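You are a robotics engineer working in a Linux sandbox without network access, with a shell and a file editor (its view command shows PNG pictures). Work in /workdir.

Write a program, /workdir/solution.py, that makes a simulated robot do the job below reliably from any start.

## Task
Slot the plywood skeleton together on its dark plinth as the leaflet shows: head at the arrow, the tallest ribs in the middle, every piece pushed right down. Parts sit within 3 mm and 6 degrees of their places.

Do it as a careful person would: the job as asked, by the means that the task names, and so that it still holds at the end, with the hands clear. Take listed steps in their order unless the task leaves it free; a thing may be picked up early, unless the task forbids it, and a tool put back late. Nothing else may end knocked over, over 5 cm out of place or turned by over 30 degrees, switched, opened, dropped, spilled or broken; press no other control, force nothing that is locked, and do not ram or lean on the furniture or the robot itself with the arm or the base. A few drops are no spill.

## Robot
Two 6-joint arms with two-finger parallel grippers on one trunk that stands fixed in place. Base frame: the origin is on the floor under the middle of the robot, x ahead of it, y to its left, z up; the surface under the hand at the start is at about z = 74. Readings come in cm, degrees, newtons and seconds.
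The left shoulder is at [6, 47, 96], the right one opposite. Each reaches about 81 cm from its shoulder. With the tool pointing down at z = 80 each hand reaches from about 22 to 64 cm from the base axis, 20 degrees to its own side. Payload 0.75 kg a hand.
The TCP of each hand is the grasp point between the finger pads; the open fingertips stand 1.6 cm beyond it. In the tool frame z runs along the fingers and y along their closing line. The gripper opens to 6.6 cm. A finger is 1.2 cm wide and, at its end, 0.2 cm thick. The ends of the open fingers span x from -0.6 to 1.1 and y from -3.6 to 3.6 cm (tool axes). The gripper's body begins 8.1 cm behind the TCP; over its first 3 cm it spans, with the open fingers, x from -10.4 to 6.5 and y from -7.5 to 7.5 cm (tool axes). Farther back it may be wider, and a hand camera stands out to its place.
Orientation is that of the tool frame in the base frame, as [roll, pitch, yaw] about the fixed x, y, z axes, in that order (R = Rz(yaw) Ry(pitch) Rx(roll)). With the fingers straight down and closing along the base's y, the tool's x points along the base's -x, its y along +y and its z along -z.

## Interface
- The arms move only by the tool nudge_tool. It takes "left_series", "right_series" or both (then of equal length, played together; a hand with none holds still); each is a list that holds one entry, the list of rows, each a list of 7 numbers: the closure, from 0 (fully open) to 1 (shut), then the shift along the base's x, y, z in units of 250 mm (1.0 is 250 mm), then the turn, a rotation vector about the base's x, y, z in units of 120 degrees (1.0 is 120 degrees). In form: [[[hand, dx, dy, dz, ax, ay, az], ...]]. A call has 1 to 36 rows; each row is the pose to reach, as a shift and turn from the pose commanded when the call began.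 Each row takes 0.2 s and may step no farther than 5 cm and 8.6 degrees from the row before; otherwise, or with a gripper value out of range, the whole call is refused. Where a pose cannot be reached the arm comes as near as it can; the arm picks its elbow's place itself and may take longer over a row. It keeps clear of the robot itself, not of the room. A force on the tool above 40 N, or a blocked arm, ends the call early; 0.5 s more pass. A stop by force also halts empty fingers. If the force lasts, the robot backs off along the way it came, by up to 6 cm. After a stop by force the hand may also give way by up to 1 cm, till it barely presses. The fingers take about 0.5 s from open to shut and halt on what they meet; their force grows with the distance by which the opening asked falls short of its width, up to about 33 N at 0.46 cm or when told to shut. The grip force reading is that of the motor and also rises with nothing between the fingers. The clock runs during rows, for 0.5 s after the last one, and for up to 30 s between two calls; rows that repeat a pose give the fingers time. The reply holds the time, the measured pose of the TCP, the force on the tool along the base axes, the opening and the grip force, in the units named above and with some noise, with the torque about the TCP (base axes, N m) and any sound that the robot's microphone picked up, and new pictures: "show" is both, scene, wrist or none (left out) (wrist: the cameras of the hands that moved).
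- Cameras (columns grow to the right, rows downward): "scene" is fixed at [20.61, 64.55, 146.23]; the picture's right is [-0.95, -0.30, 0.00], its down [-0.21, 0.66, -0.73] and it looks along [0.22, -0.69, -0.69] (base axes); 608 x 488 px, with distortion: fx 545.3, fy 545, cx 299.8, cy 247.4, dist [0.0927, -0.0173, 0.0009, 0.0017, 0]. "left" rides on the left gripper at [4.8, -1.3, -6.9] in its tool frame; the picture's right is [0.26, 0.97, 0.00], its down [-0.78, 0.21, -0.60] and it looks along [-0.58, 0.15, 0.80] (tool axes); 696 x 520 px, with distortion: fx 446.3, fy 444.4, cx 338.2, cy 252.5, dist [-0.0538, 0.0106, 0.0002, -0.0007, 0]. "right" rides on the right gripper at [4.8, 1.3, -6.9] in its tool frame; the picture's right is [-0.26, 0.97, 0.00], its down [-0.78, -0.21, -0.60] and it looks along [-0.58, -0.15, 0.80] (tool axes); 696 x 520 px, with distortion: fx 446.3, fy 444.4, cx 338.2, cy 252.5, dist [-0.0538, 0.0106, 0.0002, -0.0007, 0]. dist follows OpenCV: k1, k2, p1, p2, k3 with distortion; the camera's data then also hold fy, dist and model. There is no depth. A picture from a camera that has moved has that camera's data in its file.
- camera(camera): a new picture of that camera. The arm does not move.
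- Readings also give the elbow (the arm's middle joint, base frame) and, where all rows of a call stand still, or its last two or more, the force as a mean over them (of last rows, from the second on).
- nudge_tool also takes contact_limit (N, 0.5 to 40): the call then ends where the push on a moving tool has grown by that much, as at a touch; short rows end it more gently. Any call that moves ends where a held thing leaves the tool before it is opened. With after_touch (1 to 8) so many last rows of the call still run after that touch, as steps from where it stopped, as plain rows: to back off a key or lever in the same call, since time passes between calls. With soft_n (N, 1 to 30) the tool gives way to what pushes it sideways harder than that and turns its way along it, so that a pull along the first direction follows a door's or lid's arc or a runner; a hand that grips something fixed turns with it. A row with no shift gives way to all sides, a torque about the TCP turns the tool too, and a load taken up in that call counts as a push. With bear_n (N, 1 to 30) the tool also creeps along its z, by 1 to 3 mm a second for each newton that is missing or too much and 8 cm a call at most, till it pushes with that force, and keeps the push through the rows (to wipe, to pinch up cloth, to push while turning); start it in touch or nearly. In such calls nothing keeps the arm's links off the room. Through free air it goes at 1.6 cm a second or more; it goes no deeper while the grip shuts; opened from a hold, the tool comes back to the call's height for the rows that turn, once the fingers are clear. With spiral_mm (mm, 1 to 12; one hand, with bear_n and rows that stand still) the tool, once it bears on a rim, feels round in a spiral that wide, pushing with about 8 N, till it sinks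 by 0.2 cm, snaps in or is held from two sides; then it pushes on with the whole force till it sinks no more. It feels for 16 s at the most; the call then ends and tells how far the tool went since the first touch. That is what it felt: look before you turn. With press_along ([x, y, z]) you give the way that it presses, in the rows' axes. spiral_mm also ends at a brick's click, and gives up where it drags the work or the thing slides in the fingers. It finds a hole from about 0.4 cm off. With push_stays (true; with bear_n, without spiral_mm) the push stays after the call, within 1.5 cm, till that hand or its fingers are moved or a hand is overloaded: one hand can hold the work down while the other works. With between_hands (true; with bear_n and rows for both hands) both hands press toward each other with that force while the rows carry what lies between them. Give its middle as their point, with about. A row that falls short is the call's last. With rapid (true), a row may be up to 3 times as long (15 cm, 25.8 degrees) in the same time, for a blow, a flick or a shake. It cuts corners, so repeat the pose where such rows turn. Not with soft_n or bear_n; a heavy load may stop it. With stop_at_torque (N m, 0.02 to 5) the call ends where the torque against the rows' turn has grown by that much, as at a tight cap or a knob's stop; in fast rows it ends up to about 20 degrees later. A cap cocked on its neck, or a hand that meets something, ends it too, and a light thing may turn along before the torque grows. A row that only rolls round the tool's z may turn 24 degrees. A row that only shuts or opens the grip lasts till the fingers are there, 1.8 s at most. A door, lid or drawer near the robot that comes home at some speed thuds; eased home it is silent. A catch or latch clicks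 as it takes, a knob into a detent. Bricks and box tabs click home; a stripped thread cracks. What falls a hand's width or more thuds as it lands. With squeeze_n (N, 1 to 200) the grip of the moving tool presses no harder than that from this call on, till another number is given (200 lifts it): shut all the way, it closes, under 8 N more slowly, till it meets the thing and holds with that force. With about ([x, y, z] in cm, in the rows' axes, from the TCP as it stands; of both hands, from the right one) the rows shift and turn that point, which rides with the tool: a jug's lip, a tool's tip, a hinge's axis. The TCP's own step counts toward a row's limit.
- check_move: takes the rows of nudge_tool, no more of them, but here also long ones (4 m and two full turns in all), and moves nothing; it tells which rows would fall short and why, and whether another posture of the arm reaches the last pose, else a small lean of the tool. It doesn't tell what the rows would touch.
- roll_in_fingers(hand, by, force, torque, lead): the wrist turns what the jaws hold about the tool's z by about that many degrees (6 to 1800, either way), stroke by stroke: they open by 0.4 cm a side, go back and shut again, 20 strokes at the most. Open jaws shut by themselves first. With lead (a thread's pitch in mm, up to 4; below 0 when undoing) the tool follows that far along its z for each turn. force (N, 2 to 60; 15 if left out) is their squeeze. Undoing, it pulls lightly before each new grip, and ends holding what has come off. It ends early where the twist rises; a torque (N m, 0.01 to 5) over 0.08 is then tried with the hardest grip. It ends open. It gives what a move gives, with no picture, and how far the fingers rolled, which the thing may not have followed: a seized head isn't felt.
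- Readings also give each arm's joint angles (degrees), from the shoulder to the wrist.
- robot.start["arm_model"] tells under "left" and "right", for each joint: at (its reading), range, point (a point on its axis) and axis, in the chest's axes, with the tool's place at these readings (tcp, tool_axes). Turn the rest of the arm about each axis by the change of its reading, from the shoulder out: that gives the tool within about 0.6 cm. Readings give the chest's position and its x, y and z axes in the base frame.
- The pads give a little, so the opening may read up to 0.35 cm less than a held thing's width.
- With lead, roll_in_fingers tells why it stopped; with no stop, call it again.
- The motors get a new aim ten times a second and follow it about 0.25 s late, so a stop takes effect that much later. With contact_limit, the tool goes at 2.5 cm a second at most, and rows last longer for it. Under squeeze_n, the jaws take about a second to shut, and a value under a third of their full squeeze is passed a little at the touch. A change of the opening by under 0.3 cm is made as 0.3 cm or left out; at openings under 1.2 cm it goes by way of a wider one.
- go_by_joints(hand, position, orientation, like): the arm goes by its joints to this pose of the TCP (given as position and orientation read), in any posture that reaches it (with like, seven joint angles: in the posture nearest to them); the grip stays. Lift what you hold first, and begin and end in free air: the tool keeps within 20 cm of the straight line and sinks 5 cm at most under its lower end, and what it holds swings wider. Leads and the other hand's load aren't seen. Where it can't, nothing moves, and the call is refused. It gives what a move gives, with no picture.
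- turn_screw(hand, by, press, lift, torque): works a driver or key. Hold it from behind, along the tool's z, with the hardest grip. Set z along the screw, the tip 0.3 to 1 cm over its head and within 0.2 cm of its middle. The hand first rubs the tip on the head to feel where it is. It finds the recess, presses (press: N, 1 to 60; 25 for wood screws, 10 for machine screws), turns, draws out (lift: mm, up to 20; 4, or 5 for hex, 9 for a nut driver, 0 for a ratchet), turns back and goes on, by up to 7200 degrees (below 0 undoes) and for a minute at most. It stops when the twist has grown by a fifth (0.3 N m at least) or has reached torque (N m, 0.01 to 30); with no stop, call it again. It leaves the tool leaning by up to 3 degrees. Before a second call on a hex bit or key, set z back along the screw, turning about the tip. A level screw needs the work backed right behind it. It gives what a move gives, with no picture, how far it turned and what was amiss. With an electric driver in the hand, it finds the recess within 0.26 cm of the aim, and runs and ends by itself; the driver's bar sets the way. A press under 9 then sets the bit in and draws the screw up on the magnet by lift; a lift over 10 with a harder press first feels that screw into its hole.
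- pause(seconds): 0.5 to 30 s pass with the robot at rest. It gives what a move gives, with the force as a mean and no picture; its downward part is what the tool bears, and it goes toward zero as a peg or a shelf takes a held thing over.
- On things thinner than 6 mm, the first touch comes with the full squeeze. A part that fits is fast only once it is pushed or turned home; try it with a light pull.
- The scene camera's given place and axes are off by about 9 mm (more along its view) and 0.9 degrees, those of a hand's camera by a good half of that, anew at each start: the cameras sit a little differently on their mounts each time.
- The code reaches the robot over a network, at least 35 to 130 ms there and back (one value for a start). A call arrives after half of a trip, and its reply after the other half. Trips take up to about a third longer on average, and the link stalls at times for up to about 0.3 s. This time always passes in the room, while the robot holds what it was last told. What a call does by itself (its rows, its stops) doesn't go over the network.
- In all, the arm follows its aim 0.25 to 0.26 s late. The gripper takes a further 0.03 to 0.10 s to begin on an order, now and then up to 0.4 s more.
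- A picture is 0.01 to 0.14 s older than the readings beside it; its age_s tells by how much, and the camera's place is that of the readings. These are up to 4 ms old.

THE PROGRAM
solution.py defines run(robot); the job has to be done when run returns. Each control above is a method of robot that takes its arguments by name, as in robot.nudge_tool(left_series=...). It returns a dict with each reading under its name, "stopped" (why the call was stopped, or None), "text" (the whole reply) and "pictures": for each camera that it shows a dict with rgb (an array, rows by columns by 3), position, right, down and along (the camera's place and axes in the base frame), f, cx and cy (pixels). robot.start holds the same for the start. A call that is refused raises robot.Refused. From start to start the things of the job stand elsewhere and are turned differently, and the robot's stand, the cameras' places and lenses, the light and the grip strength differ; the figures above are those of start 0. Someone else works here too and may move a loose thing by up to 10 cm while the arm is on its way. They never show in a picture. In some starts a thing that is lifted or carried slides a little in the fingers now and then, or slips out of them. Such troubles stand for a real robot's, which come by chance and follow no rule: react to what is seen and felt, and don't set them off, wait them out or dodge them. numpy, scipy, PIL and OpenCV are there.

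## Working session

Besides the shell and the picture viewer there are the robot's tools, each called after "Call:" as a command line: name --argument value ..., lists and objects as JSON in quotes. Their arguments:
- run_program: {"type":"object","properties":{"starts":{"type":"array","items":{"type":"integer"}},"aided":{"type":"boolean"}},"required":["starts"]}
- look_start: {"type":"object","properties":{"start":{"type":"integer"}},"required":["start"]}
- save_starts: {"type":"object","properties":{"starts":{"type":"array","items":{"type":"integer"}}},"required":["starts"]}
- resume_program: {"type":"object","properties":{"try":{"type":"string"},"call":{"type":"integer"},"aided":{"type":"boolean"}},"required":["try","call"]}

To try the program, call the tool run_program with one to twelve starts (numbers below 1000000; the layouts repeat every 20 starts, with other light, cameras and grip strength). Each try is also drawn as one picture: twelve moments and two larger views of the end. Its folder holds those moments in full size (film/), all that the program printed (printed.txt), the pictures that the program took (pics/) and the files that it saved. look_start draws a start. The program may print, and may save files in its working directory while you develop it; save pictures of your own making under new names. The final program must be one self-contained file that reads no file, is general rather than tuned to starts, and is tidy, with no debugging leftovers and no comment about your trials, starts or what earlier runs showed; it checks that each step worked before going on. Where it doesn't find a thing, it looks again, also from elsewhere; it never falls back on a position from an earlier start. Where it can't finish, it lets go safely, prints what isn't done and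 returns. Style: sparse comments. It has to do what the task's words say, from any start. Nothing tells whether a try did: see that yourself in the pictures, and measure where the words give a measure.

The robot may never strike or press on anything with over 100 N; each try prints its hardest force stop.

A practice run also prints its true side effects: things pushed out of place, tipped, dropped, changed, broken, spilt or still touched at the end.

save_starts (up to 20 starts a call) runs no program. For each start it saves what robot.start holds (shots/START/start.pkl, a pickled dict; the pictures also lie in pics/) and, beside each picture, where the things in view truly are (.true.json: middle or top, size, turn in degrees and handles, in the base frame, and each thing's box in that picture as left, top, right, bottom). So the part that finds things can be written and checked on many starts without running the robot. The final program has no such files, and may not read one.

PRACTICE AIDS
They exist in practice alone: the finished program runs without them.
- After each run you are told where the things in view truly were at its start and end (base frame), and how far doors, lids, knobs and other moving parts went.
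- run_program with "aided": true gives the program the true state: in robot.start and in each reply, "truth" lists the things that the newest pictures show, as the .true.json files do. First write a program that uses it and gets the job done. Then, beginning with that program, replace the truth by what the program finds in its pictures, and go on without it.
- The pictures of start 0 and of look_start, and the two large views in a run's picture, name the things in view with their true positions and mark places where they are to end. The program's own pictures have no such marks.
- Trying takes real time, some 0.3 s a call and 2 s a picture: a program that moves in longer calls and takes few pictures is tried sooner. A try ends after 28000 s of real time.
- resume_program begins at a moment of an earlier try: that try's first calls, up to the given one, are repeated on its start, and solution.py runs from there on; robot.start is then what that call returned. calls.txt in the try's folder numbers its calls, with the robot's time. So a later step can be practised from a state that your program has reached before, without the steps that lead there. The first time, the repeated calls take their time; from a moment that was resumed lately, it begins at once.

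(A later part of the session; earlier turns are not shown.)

```bash
cd /workdir; ls; ls src dev tmp runs | head -150; wc -l src/*
```

```text
__pycache__
dev
pics
runs
shots
solution.py
src
start0
tmp
dev:
arm1.py
base.py
cal14.py
cs.py
dump.py
e1.py
e2.py
e3.py
e4.py
e5.py
e6.py
e7.py
fingerfit.py
fric0.py
kin.py
kinfit0.py
lib.py
mk.sh
models0.py
off.py
offsurvey.py
raw.py
rec.py
redump.py
shapefit.py
sheet.py
slides.py
state.py
synth.py
tr.sh
trace.py
vis0.py

runs:
002_start4
003_start0
004_start14
005_start14
005_start9
006_start14
007_start14
008_start10
008_start2
008_start5
008_start9
009_start14
009_start3
010_start14
010_start3
010_start9
011_start0
011_start14
011_start3
011_start5
011_start7
011_start9
012_start7
013_start1
013_start10
013_start11
013_start12
013_start13
013_start2
013_start3
013_start4
013_start6
013_start8
014_start4
015_start4
016_start4
017_start4
018_start4
019_start4
020_start13
021_start13
022_start13

src:
a_geo.py
b_shapes.py
c_view.py
d_world.py
e_arm.py
f_find.py
g_room.py
h_plan.py
i_job.py

tmp:
T14.pkl
a.png
a2.png
a5.png
a9.png
b.png
bb.png
c.png
col.py
d1.py
d2.py
d3.py
d4.py
d5.py
kin14.pkl
lag.py
lagfit.py
left0.png
left6.png
legs.png
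legs_in.png
m10.png
m5.png
m9.png
mem.txt
o1.txt
o2.txt
reach.py
right0.png
right6.png
scenes0.png
scenes12.png
scenes18.png
scenes6.png
see
skull.png
solution013.py
src011
src013
state.pkl
t1.py
t2.py
t3.py
t4.py
t5.py
t6.py
t7.py
t8.py
t9.py
t_edge.py
t_face.py
tail.png
trace.txt
v1.py
v2.py
v3.py
v4.py
v5.py
views.pkl
   95 src/a_geo.py
  191 src/b_shapes.py
  169 src/c_view.py
  196 src/d_world.py
  222 src/e_arm.py
  223 src/f_find.py
  187 src/g_room.py
  138 src/h_plan.py
  235 src/i_job.py
 1656 total
```

```bash
cd /workdir; cat src/a_geo.py src/b_shapes.py
```

```text
"""Slots the plywood skeleton together on its plinth.

One Kalman filter holds the arms' calibration and the pose of every thing; it is fed by
fitting the things' edges to the hand cameras' pictures. Lengths are in cm, angles in degrees.
"""
import itertools

import cv2
import numpy as np
from scipy.optimize import linear_sum_assignment
from scipy.spatial import ConvexHull, cKDTree
from scipy.spatial.transform import Rotation

RAD = np.pi / 180
norm = np.linalg.norm


class Trouble(Exception):
    """A step did not work."""


# ---------------------------------------------------------------- poses

def rot(v):
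    return cv2.Rodrigues(np.array(v, float) * RAD)[0]


def rotvec(R):
    return Rotation.from_matrix(R).as_rotvec() / RAD


def pose(p=(0, 0, 0), R=None):
    T = np.eye(4)
    T[:3, 3] = p
    if R is not None:
        T[:3, :3] = R
    return T


def shift(x=0.0, y=0.0, z=0.0):
    return pose((x, y, z))


def turn(x=0.0, y=0.0, z=0.0):
    return pose(R=rot((x, y, z)))


def inv(T):
    return pose(-T[:3, :3].T @ T[:3, 3], T[:3, :3].T)


def about(point, T):
    return pose(point) @ T @ inv(pose(point))


def raised(T, height):
    return shift(z=height) @ T


def apply(T, points):
    return np.asarray(points) @ T[:3, :3].T + T[:3, 3]


def twist(d):
    return pose(d[:3], rot(d[3:]))


def untwist(T):
    return np.r_[T[:3, 3], rotvec(T[:3, :3])]


def offset(A, B):
    """Shift and turn from A to B along the base's axes."""
    return np.r_[B[:3, 3] - A[:3, 3], rotvec(B[:3, :3] @ A[:3, :3].T)]


def moved(T, d):
    return pose(T[:3, 3] + d[:3], rot(d[3:]) @ T[:3, :3])


def adjoint(T):
    R, A = T[:3, :3], np.zeros((6, 6))
    A[:3, :3] = A[3:, 3:] = R
    A[:3, 3:] = np.cross(T[:3, 3], R.T).T * RAD
    return A


def heading(T):
    return np.arctan2(T[1, 0], T[0, 0]) / RAD


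def ramp(x, zero, one):
    return np.clip((x - zero) / (one - zero), 0, 1)


# ---------------------------------------------------------------- shapes

PLY, GROOVE = 0.6, 0.73
FLAT, UPRIGHT, ACROSS = (0, 1, 2), (0, 2, 1), (1, 2, 0)


class Shape:
    """Faces to draw, edges to fit, slabs to keep clear of and points to test."""

    def __init__(self, colour):
        self.colour = colour
        self.faces, self.slabs = [], []
        self.edges, self.points = np.zeros((0, 4, 3)), np.zeros((0, 3))

    def edge(self, a, b, n1, n2):
        self.edges = np.r_[self.edges, [[a, b, n1, n2]]]
        return self

    def prism(self, outline, low, high, axes):
        outline, M = np.array(outline, float), np.eye(3)[list(axes)]
        A, B = (np.c_[outline, np.full(len(outline), h)] @ M for h in (low, high))
        d = np.roll(outline, -1, 0) - outline
        N = np.c_[d[:, 1], -d[:, 0], 0 * d[:, 0]] @ M / norm(d, axis=1)[:, None]
        N *= np.sign(cv2.contourArea(outline.astype(np.float32), True))
        self.faces += [(A, -M[2]), (B, M[2])]
        self.slabs.append((outline, low, high, M))
        for i, j in zip(range(len(A)), np.roll(range(len(A)), -1)):
            self.faces.append((np.array([A[i], A[j], B[j], B[i]]), N[i]))
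            self.edge(A[i], A[j], N[i], -M[2]).edge(B[i], B[j], N[i], M[2])
            if N[i] @ N[i - 1] < 0.9:
                self.edge(A[i], B[i], N[i], N[i - 1])
            line = np.linspace(A[i] + B[i], A[j] + B[j], int(norm(d[i]) / 0.9) + 1, endpoint=False)
            self.points = np.r_[self.points, line / 2]
        return self

    def mark(self, outline, height, axes, side=1):
        M = np.eye(3)[list(axes)]
        A = np.c_[np.array(outline, float), np.full(len(outline), height)] @ M
        self.faces.append((A + side * 0.004 * M[2], side * M[2]))
        for a, b in zip(A, np.roll(A, -1, 0)):
            self.edge(a, b, side * M[2], side * M[2])
        return self

    def hull(self, corners, spacing):
        corners = np.array(corners, float)
        hull = ConvexHull(corners)
        rims, insides = [corners], []
        for simplex, plane in zip(hull.simplices, hull.equations):
            a, b, c = corners[simplex]
            self.faces.append((corners[simplex], plane[:3]))
            rims += [np.linspace(p, q, 25) for p, q in ((a, b), (b, c), (c, a))]
            insides += [np.linspace(p, c, 25) for p in np.linspace(a, b, 25)]
        points = np.vstack(rims + insides)
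        self.points = np.r_[self.points, points[np.unique(np.round(points / spacing), axis=0, return_index=True)[1]]]
        return self

    def distance(self, points, within):
        """Least signed distance of the points, counted up to `within`."""
        least = within
        for outline, low, high, M in self.slabs:
            P = points @ M.T
            P = P[((P > np.r_[outline.min(0), low] - within) & (P < np.r_[outline.max(0), high] + within)).all(1)]
            if len(P):
                d, r = np.roll(outline, -1, 0) - outline, P[:, None, :2] - outline
                t = np.clip((r * d).sum(2) / (d * d).sum(1), 0, 1)
                flat = norm(r - t[..., None] * d, axis=2).min(1)
                left = (d[:, 0] * r[..., 1] - d[:, 1] * r[..., 0]) * d[:, 1] > 0
                crossed = ((r[..., 1] >= 0) != (r[..., 1] >= d[:, 1])) & left
                flat[crossed.sum(1) % 2 == 1] *= -1
                deep = np.maximum(low - P[:, 2], P[:, 2] - high)
                least = min(least, np.where((flat > 0) & (deep > 0), np.hypot(flat, deep), np.maximum(flat, deep)).min())
        return least


def rectangle(x, y, width, depth):
    return [(x + a * width / 2, y + b * depth / 2) for a, b in ((-1, -1), (1, -1), (1, 1), (-1, 1))]


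def box(x, y, z):
    return list(itertools.product(x, y, z))


def plate(outline):
    shape = Shape('wood').prism(outline, -PLY / 2, PLY / 2, UPRIGHT)
    shape.outline = np.array(outline, float)
    shape.height = shape.outline[:, 1].max()
    return shape


def mirrored(half):
    return plate(half + [(-x, z) for x, z in reversed(half)])


def notch(x, floor, first, second, way):
    rise = 0.22 * np.sign(first - floor)
    return [(x - way * 0.49, first), (x - way * 0.315, first - rise), (x - way * 0.315, floor),
            (x + way * 0.315, floor), (x + way * 0.315, second - rise), (x + way * 0.49, second)]


def rib(height):
    return mirrored([(0.315, 3.6), (0.315, 2.2), (0.6, 1.8), (1.3, 2.2), (1.8, 1.6), (1.9, 0), (2.4, 0), (2.8, 1.8),
                     (2.6, 3.6), (1.6, 5), (0.75, 5.6), (0.65, height - 0.4), (0.35, height)])


def backbone():
    outline = [(-15.2, 4.6), (-15.4, 3.2), (-12.6, 2.2), (-10.6, 0)] + notch(-9, 1, 0, 0, 1) + notch(9, 1, 0, 0, 1)
    outline += [(10.4, 0), (17.6, -0.9), (17.8, -0.3)]
    outline += notch(14, 0.7, 1.55, 1.97, -1) + notch(11.6, 1.7, 2.52, 3.02, -1) + [(9.8, 3.6)]
    for x in range(7, -8, -2):
        outline += notch(x, 2.6, 3.6, 3.6, -1)
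    return plate(outline + [(-10.4, 3.6), (-12, 4.6)] + notch(-13.4, 3.6, 4.6, 4.6, -1))


def skull():
    shape = plate([(-3.7, 0), (-0.55, 0), (-0.315, 0.3), (-0.315, 1.4), (0.315, 1.4), (0.315, 0.3), (0.55, 0), (1.4, 0),
                   (2.1, 1.2), (1.8, 2.8), (0.4, 3.6), (-1.5, 3.5), (-3.4, 2.8), (-4.4, 2.1), (-4.4, 1.4), (-3.8, 1),
                   (-3.5, 1.5), (-3.1, 1.1), (-2.8, 1.5), (-1.8, 1.1), (-3.8, 0.5)])
    eye = [(-0.8 + 0.4 * np.cos(a), 2.5 + 0.4 * np.sin(a)) for a in np.arange(10) * np.pi / 5]
    return shape.mark(eye, PLY / 2, UPRIGHT).mark(eye, -PLY / 2, UPRIGHT, -1)


def plinth():
    shape = Shape('brown').prism(rectangle(0, 0, 22.4, 10.8), 0, 1.4, FLAT)
    shape.edges = shape.edges[shape.edges[:, :2, 2].min(1) > 1]  # a dark band makes the lower edges unreliable
    for x, y in itertools.product((-9, 9), (-3.4, 3.4)):
        shape.mark(rectangle(x, y, 0.64, 1.42), 1.4, FLAT)
    return shape.mark(ARROW, 1.4, FLAT)


def grooved(length, width, top, floor, grooves):
    outline = [(-width / 2, top), (-width / 2, 0), (width / 2, 0), (width / 2, top)]
    for y in grooves[::-1]:
        outline += [(y + GROOVE / 2, top), (y + GROOVE / 2, floor), (y - GROOVE / 2, floor), (y - GROOVE / 2, top)]
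    shape = Shape('grey').prism(outline, -length / 2, length / 2, ACROSS)
    shape.length, shape.width, shape.top, shape.floor, shape.grooves = length, width, top, floor, grooves
    return shape


def rack(count):
    return grooved(9.6, count * 3.6 - 0.4, 1.35, 0.5, (np.arange(count) - (count - 1) / 2) * 3.6)


def holder():
    return grooved(14, 4, 2.3, 1.2, [0])


def leaflet():
    return Shape('white').prism([(0, 0), (20, 0), (17, 29.5)], -21, 21, UPRIGHT)


def trunk():
    shape = Shape('black').prism(rectangle(0, 0, 36, 120), 60, 85.3, FLAT)
    return shape.prism(rectangle(6, 47, 17, 19), 85, 100, FLAT).prism(rectangle(6, -47, 17, 19), 85, 100, FLAT)


def finger(side):
    """In the hand's frame: its origin lies between the fingertips and its z runs along the fingers."""
    def section(back, x0, x1, y0, y1):
        return box((x0, x1), (side * y0, side * y1), [-back])

    middle = section(5, -2.4, 1.55, 0.5, 2.35)
    shape = Shape('black').hull(section(0, -0.47, 0.5, 0, 0.2) + middle, 0.6)
    shape.hull(middle + section(6.5, -3.3, 2.3, 0.6, 2.9) + section(9.6, -3.4, 2, 0.7, 2.9), 1.2)
    shape.rim = np.array([[(0.512, 0.203, -0.02), (1.113, 1.487, -3.02)], [(0.462, 0, 0.005), (-0.469, -0.013, -0.015)],
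                          [(-0.469, -0.013, -0.015), (-1.922, 0.387, -4.02)]]) * (1, side, 1)
    return shape


def palm(side):
    shape = Shape('black').hull(box((-3.9, 2.1), (-7.5, 7.5), (-13, -9.4)), 1.5)
    shape.hull(box((-3.2, 2), (-2.2, 2.2), (-23, -13)), 2).hull(box((-10.8, -3), (-2.6, 2.6), (-16, -11)), 2)
    lens = box(np.linspace(4, 6.2, 4), np.linspace(-0.2, -2.5, 4) * side, np.linspace(-10.4, -8, 3))
    shape.points = np.r_[shape.points, lens]
    return shape


TRUNK = trunk()
ARROW = [(-7.4, -4), (-5.15, -4.92), (-5.15, -3.08)]
RIBS = {'tallest rib': 12.4, 'tall rib': 10.6, 'short rib': 8.8, 'shortest rib': 7.0}
SHAPES = {name: rib(height) for name, height in RIBS.items()}
SHAPES.update({
    'pair of legs': mirrored([(1.2, 3.8), (2.4, 2.8), (2.7, 0.9), (2.7, 0.2), (2.85, 0), (3.95, 0), (4.1, 0.2),
                              (4.1, 0.9), (4.7, 0.9), (4.5, 1.5), (4, 1.9), (3.9, 3.7), (3, 5.3), (1.6, 6.1),
                              (1.4, 7.1), (0.5, 7.1), (0.315, 6.8), (0.315, 5.5)]),
    'tail bone': mirrored([(0.315, 1.5), (0.315, 0.4), (0.6, 0), (1.3, 0), (2.1, 1.3), (0.65, 2.9), (0.4, 4.1)]),
    'neck crosspiece': mirrored([(0.315, 1.4), (0.315, 0.3), (0.55, 0), (2, 0), (2.5, 0.8), (2.5, 2.8), (1.87, 2.8),
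                                 (1.715, 2.6), (1.715, 1.8), (1.085, 1.8), (1.085, 2.6), (0.93, 2.8)]),
    'skull half': skull(),
    'backbone': backbone()})
```

```bash
cd /workdir; cat src/c_view.py src/d_world.py
```

```text
# ---------------------------------------------------------------- pictures

class View:
    """A picture without distortion, with its colour classes and edges."""

    def __init__(self, picture):
        self.focal, self.centre = np.array([picture['f'], picture['fy']]), np.array([picture['cx'], picture['cy']])
        self.size = np.array(picture['rgb'].shape[1::-1])
        K = np.r_[np.c_[np.diag(self.focal), self.centre], [[0, 0, 1]]]
        self.rays = np.linalg.inv(K)
        maps = cv2.initUndistortRectifyMap(K, np.array(picture['dist'], float), None, K, tuple(self.size), cv2.CV_32FC1)
        self.rgb = cv2.remap(picture['rgb'], *maps, cv2.INTER_CUBIC, borderMode=cv2.BORDER_REPLICATE)
        self.image = cv2.GaussianBlur(self.rgb.astype(np.float32), (0, 0), 0.7)
        soft = cv2.GaussianBlur(self.image, (0, 0), 0.8)
        r, g, b = cv2.split(np.log(soft + 2))
        red, yellow, value = r - g, g - b, soft.max(2)
        self.colours = {
            'wood': ramp(yellow, 0.26, 0.36) * ramp(red, -0.04, 0.06) * ramp(red, 0.48, 0.38) * ramp(value, 14, 26),
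            'brown': ramp(red, 0.1, 0.17) * ramp(yellow - red, 0.18, 0.08) * ramp(value, 14, 26),
            'grey': ramp(abs(red), 0.17, 0.1) * ramp(abs(yellow), 0.24, 0.16) * ramp(value, 140, 110),
            'black': ramp(value, 60, 40),
            'white': ramp(abs(red), 0.2, 0.14) * ramp(value, 120, 150)}
        self.colours = {name: shade.astype(np.float16) for name, shade in self.colours.items()}
        self.levels = {}

    def pixels(self, C):
        return C[..., :2] / np.maximum(C[..., 2:], 0.3) * self.focal + self.centre

    def at(self, array, u):
        x, y = np.moveaxis(np.clip(np.round(u), 0, self.size - 1).astype(int), -1, 0)
        return array[y, x].astype(np.float32) if array.dtype == np.float16 else array[y, x]

    def inside(self, u, margin=5):
        return ((u > margin) & (u < self.size - 1 - margin)).all(-1)

    def render(self, items):
        """Draws (shape, pose in the camera) pairs into maps of nearness, face and item."""
        self.near = np.zeros(self.size[::-1], np.float32)
        self.face = np.zeros(self.size[::-1], np.int16)
        owners = [-1]
        for item, (shape, M) in enumerate(items):
            eye = inv(M)[:3, 3]
            for corners, normal in shape.faces:
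                distance = normal @ (corners[0] - eye)
                if distance < -1e-3 and self.fill(apply(M, corners), M[:3, :3] @ normal / distance, len(owners)):
                    owners.append(item)
        self.item = np.array(owners, np.int8)[self.face]

    def fill(self, C, plane, number):
        if C[:, 2].min() < 1:
            kept = []
            for a, b in zip(C, np.roll(C, -1, 0)):
                kept += [a] if a[2] >= 1 else []
                kept += [a + (b - a) * (1 - a[2]) / (b[2] - a[2])] if (a[2] >= 1) != (b[2] >= 1) else []
            if not kept:
                return False
            C = np.array(kept)
        u = self.pixels(C)
        (x0, y0), (x1, y1) = np.maximum(u.min(0), 0).astype(int), np.minimum(u.max(0) + 2, self.size).astype(int)
        if x1 <= x0 or y1 <= y0:
            return False
        mask = np.zeros((y1 - y0, x1 - x0), np.uint8)
        cv2.fillPoly(mask, [np.round((u - (x0, y0)) * 16).astype(np.int32)], 1, shift=4)
        a = (plane @ self.rays).astype(np.float32)
        near = a[0] * np.arange(x0, x1, dtype=np.float32) + (a[1] * np.arange(y0, y1, dtype=np.float32)[:, None] + a[2])
        near = np.minimum(near, np.float32(1 / C[:, 2].min()))
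        mask = (mask > 0) & (near > self.near[y0:y1, x0:x1])
        np.copyto(self.near[y0:y1, x0:x1], near, where=mask)
        np.copyto(self.face[y0:y1, x0:x1], number, where=mask)
        return True

    def samples(self, shape, M, item, step=4, real=True):
        """Points on the drawn item's visible edges, with the edges' normals in the picture, pointing off it."""
        E, eye = shape.edges, inv(M)[:3, 3]
        facing = (((eye - E[:, 0])[:, None] * E[:, 2:]).sum(2) > 0).any(1)
        ends = apply(M, E[:, :2])
        length = norm(np.diff(self.pixels(ends), axis=1)[:, 0], axis=1)
        count = np.where(facing, np.clip(length / step, 1, 90), 0).astype(int)
        e = np.repeat(np.arange(len(E)), count)
        t = (np.arange(count.sum()) - np.repeat(np.cumsum(count) - count, count) + 0.5) / count[e]
        along = E[e, 1] - E[e, 0]
        P = E[e, 0] + t[:, None] * along
        C = apply(M, P)
        u = self.pixels(C)
        tangent = self.pixels(C + 1e-3 * along @ M[:3, :3].T) - u
        N = tangent[:, ::-1] * (-1, 1) / (norm(tangent, axis=1)[:, None] + 1e-12)
        N[self.at(self.item, u - 2 * N) != item] *= -1
        far, inner, outer, beyond = (self.at(self.face, u + k * N) for k in (-3.2, -1.6, 1.6, 3.2))
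        seen = np.min([self.at(self.near, u + k * N) for k in (-1, 0, 1)], 0) * (C[:, 2] - 0.25) < 1
        seen &= self.at(self.near, u + 3.2 * N) * (C[:, 2] - 1.5) < 1
        seen &= (C[:, 2] > 2) & self.inside(u) & (length[e] * np.minimum(t, 1 - t) > 1.8)
        seen &= (inner != outer) & (far == inner) & (outer == beyond) & (self.at(self.item, u - 2 * N) == item)
        if shape.colour != 'wood' and real:
            seen &= np.max([self.at(self.colours['wood'], u + k * N) for k in (-2, 2)], 0) < 0.6
        bare = self.at(self.item, u + 2 * N) != item
        return P[seen], N[seen], bare[seen]

    def motion(self, P, M):
        """Pixels of the points, and how they move with a twist of the thing."""
        C = apply(M, P)
        G = np.zeros((len(P), 2, 3))
        G[:, 0, 0], G[:, 1, 1], G[:, :, 2] = 1, 1, -C[:, :2] / C[:, 2:]
        G = G * self.focal[:, None] / C[:, 2, None, None] @ M[:3, :3]
        return self.pixels(C), np.concatenate([G, np.cross(P[:, None], G) * RAD], 2)

    def edges(self, u, N, reach):
        """Offset along N of the nearest clear edge, and its weight."""
        k = np.arange(-reach - 2, reach + 3)
        profile = 0
        for aside in (-1, 0, 1):
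            X = ((u + aside * N[:, ::-1] * (1, -1))[:, None] + k[:, None] * N[:, None]).astype(np.float32)
            profile = profile + cv2.remap(self.image, X[..., 0], X[..., 1], cv2.INTER_LINEAR,
                                          borderMode=cv2.BORDER_REPLICATE) / 3
        slope = norm(profile[:, 2:] - profile[:, :-2], axis=2) / 2
        middle, k = slope[:, 1:-1], k[2:-2]
        peaks = np.where((middle >= slope[:, :-2]) & (middle >= slope[:, 2:]), np.minimum(middle, 8), 0)
        best = (peaks * np.exp(-(k / reach) ** 2)).argmax(1)
        a, b, c = (slope[np.arange(len(u)), best + i] for i in range(3))
        found = k[best] + np.clip(0.5 * (a - c) / np.minimum(a - 2 * b + c, -1e-6), -0.6, 0.6)
        return found, ramp(b, 1.5, 5) * (peaks.max(1) > 0)

    def level(self, scale):
        """Edge strength in eight directions, in cells of `scale` pixels."""
        if scale not in self.levels:
            if scale == 1:
                root = 8 * np.sqrt(cv2.GaussianBlur(self.image, (0, 0), 0.8) + 8)
                gx, gy = cv2.Sobel(root, -1, 1, 0) / 8, cv2.Sobel(root, -1, 0, 1) / 8
                xx, xy, yy = ((a * b).sum(2) for a, b in ((gx, gx), (gx, gy), (gy, gy)))
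                maps = []
                for a in np.arange(8) * np.pi / 8:
                    c, s = np.float32(np.cos(a)), np.float32(np.sin(a))
                    across = np.maximum(c * c * xx + 2 * c * s * xy + s * s * yy, 0)
                    strength = np.maximum(np.sqrt(across) - 1.5 * np.sqrt(np.maximum(xx + yy - across, 0)) - 0.3, 0)
                    maps.append(strength / (strength + 1.5))
            else:
                maps = [cv2.dilate(np.float32(m), np.ones((3, 3)))[::2, ::2] for m in self.level(scale // 2)]
                maps = [cv2.blur(m, (3, 3)) for m in maps]
            self.levels[scale] = np.array(maps, np.float16)
        return self.levels[scale]

    def search(self, colour, P, N, bare, M, spread):
        """The twist within the spread (a covariance) that lays the edge points best on edges of that colour."""
        random = np.random.default_rng(0)
        pick = random.permutation(len(P))[:220]
        N, bare = N[pick], bare[pick]
        u, G = self.motion(P[pick], M)
        root = np.linalg.cholesky(spread)
        G = (G @ root).astype(np.float32)
        way = np.round(np.arctan2(N[:, 1], N[:, 0]) / np.pi * 8).astype(int) % 8
        elite, width = np.zeros((1, 6)), 1.3
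        blur = np.sqrt((G ** 2).sum((1, 2)).mean())
        while blur * width > 0.7:
            scale = int(2 ** np.clip(np.round(np.log2(blur * width / 5)), 0, 3))
            z = np.r_[elite, elite[np.arange(700) % len(elite)] + width * random.standard_normal((700, 6))]
            v = u + (z @ G.reshape(-1, 6).T).reshape(len(z), -1, 2)
            x, y = np.moveaxis(np.clip(np.round(v), 0, self.size - 1).astype(int) // scale, -1, 0)
            within, without = (self.at(self.colours[colour], v + k * N) for k in (-1.5 - scale, 1.5 + scale))
            score = self.level(scale)[way, y, x] * (0.25 + 0.75 * within) + 0.3 * bare * (within - without)
            score = (score * self.inside(v, 0)).mean(1) - 0.003 * (z ** 2).sum(1)
            elite, width = z[np.argsort(-score)[:14]], width * 0.55
        return root @ elite[0]

    def plan(self, array, camera, x, y, z):
        """The array's values at the base frame's points, and where they show past the robot."""
        C = apply(inv(camera), np.stack(np.broadcast_arrays(x, y, z), -1))
        u = self.pixels(C)
        return self.at(array, u), self.inside(u) & (C[..., 2] > 3) & self.at(self.free, u)


# ---------------------------------------------------------------- what is known

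class Body:
    """A thing whose pose is known, relative to its parent, up to a twist in the filter's state."""

    def __init__(self, world, name, shape=None):
        self.world, self.name, self.shape = world, name, shape
        self.slot = world.allot(np.zeros(6))
        self.parent, self.base = None, np.eye(4)

    def local(self):
        return self.base @ twist(self.world.x[self.slot])

    def pose(self):
        return self.parent.pose() @ self.local() if self.parent else self.local()

    def jacobian(self):
        J = self.parent.jacobian() if self.parent else np.zeros((6, len(self.world.x)))
        J[:, self.slot] += adjoint(self.pose())
        return J

    def attach(self, parent, local, sigma, frame=np.eye(4)):
        world = self.world
        self.parent, self.base = parent, local
        world.x[self.slot] = world.P[self.slot] = world.P[:, self.slot] = 0
        self.loosen(sigma, frame)
        return self

    def loosen(self, sigma, frame=np.eye(4)):
        A = adjoint(frame) * sigma
        self.world.P[self.slot, self.slot] += A @ A.T

    def offset(self, forebear):
        return np.eye(4) if self is forebear else self.parent.offset(forebear) @ self.local()

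    def root(self):
        return self.parent.root() if isinstance(self.parent, Body) and self.parent.shape else self

    def family(self):
        return [self] + [kin for body in self.world.bodies if body.parent is self for kin in body.family()]


def without_swell(G, weight, bare):
    """The weighted rows, less what a blur that swells or shrinks the outline could explain."""
    rim = weight * bare
    return G * weight[:, None] - np.outer(rim, rim @ G) / (rim.sum() + 1 / 0.2 ** 2)


class World:
    def __init__(self, robot):
        self.robot, self.reply = robot, robot.start
        self.x, self.P = np.zeros(0), np.zeros((0, 0))
        self.table = Body(self, 'table').attach(None, shift(z=74), (0, 0, 0.5, 0.05, 0.05, 0))
        self.arms = [Arm(self, 'left'), Arm(self, 'right')]
        self.bodies = []

    def allot(self, sigma):
        n = len(self.x)
        self.x, self.P = np.r_[self.x, 0 * sigma], np.pad(self.P, (0, len(sigma)))
        self.P[n:, n:] = np.diag(np.square(sigma))
        return slice(n, len(self.x))

    def add(self, name, shape):
        self.bodies.append(Body(self, name, shape))
        return self.bodies[-1]

    def known(self):
        return [body for body in self.bodies if body.parent and body.root().parent]

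    def other(self, arm):
        return self.arms[arm is self.arms[0]]

    def snapshot(self):
        return self.x.copy(), self.P.copy(), [(body.parent, body.base) for body in self.bodies]

    def restore(self, snapshot):
        self.x, self.P = snapshot[0].copy(), snapshot[1].copy()
        for body, link in zip(self.bodies, snapshot[2]):
            body.parent, body.base = link

    def read(self, reply):
        self.reply = reply
        for arm in self.arms:
            arm.read(reply)

    def look(self, arm, picture=None):
        view = View(picture or self.robot.camera(camera=arm.side)['pictures'][arm.side])
        view.arm, view.reply, arm.view = arm, self.reply, view
        self.draw(view, [])
        view.free = cv2.erode(np.uint8(view.item < 0), np.ones((13, 13))) > 0
        return view

    def draw(self, view, bodies):
        to_camera = inv(view.arm.camera.pose())
        items = [(body.shape, body.pose()) for body in bodies]
        items += view.arm.pieces() + self.other(view.arm).pieces()
        view.render([(shape, to_camera @ T) for shape, T in items])

    def relative(self, body, other):
        """How the state moves the body against the other one, along the body's axes."""
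        return adjoint(inv(body.pose())) @ (body.jacobian() - other.jacobian())

    def observe(self, view, bodies, least=0.5):
        """Fits the bodies one after another; gives for each the share of its edges that were found."""
        scene, drawn, shares = self.known(), None, {}

        def samples(body):
            nonlocal drawn
            to_camera = inv(view.arm.camera.pose())
            marks = np.array([apply(to_camera @ b.pose(), b.shape.points[::9]).mean(0) for b in scene])
            marks = np.r_[view.pixels(marks) * (marks[:, 2:] > 3), view.pixels(apply(to_camera @ body.pose(), body.shape.points))]
            if drawn is None or abs(marks[:len(scene)] - drawn[0]).max() > 1.2 or \
                    (drawn[2] is body and abs(marks[len(scene):] - drawn[1])[view.inside(drawn[1])].max(initial=0) > 1.2):
                self.draw(view, scene)
                drawn = marks[:len(scene)], marks[len(scene):], body
            elif drawn[2] is not body:
                drawn = drawn[0], marks[len(scene):], body
            return view.samples(body.shape, to_camera @ body.pose(), scene.index(body))

        for body in bodies:
            shares[body] = self.track(view, body, body.shape.colour, samples, least)
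        return shares

    def evidence(self, view, body, shape, local=np.eye(4)):
        """How many more of the shape's edge points show than are missing, if it stood there in the body's place."""
        to_camera = inv(view.arm.camera.pose())
        items = [(shape, body.pose() @ local)] + [(b.shape, b.pose()) for b in self.known() if b is not body]
        items = [(shape, to_camera @ T) for shape, T in items + view.arm.pieces() + self.other(view.arm).pieces()]
        view.render(items)
        P, N, _ = view.samples(*items[0], 0)
        if not len(P):
            return 0
        found, weight = view.edges(view.pixels(apply(items[0][1], P)), N, 2)
        return np.where((abs(found) < 1.2) & (weight > 0.3), 1, -1).sum()

    def track(self, view, body, colour, samples, least):
        """One update of the filter. Gives None if too little shows, and 0 if it does not fit."""
        camera, start = view.arm.camera, self.x.copy()
        P, N, bare = samples(body)
        if len(P) < 14:
            return None
        H = self.relative(body, camera)
        spread = H @ self.P @ H.T + 1e-8 * np.eye(6)
        guess = view.search(colour, P, N, bare, inv(camera.pose()) @ body.pose(), spread)
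        self.x = start + self.P @ H.T @ np.linalg.solve(spread, guess)
        wide = norm(view.motion(P, inv(camera.pose()) @ body.pose())[1] @ guess, axis=1).max() > 8
        for reach in (8, 5, 3, 2) if wide else (4, 2):
            P, N, bare = samples(body)
            if len(P) < 14:
                self.x = start
                return None
            u, G = view.motion(P, inv(camera.pose()) @ body.pose())
            G = (G * N[..., None]).sum(1)
            found, weight = view.edges(u, N, reach)
            if colour in ('wood', 'black'):
                weight = weight * view.at(view.colours[colour], u + (found[:, None] - 2.5) * N)
            H = self.relative(body, camera)
            spread, done, step = H @ self.P @ H.T, H @ (self.x - start), np.zeros(6)
            for width in np.geomspace(reach * 0.7, max(0.6, reach / 5), 5):
                w = weight / (1 + ((found - G @ step) / width) ** 2) ** 2 / 0.3 ** 2 / max(1, len(P) / 40)
                weighted = without_swell(G, w, bare).T
                information = weighted @ G
                gain = np.linalg.inv(np.eye(6) + information @ spread)
                pull = gain @ (weighted @ found + information @ done)
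                step = spread @ pull - done
            self.x = start + self.P @ H.T @ pull
        share = np.mean((abs(found - G @ step) < 0.9) & (weight > 0.3))
        surprise = pull @ spread @ pull
        if share < min(least + 0.008 * surprise, 0.9) or surprise > 40:
            self.x = start
            return 0.0
        self.P -= self.P @ H.T @ gain @ information @ H @ self.P
        self.P = (self.P + self.P.T) / 2
        return share

    def find_mount(self, view):
        """Finds the camera's place on its hand from the outline of the fingers."""
        arm = view.arm

        def samples(_):
            M, P, N = inv(arm.camera.local()), [], []
            for side, shape in zip((1, -1), arm.fingers):
                apart = np.array([0, side * arm.gap / 2, 0])
                middle = view.pixels(apply(M, apart + (-0.1, 0.3 * side, -1.2)))
                for (a, b), count in zip(shape.rim + apart, (30, 8, 30)):
                    ua, ub = view.pixels(apply(M, [a, b]))
                    normal = (ub - ua)[::-1] * (1, -1) / norm(ub - ua)
                    P += list(np.linspace(a, b, count + 4)[2:-2])
                    N += [normal * np.sign(normal @ (ua - middle))] * count
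            P, N = np.array(P), np.array(N)
            shown = view.inside(view.pixels(apply(M, P)), 8)
            return P[shown], N[shown], np.ones(shown.sum(), bool)

        return self.track(view, arm, 'black', samples, 0.45)
```

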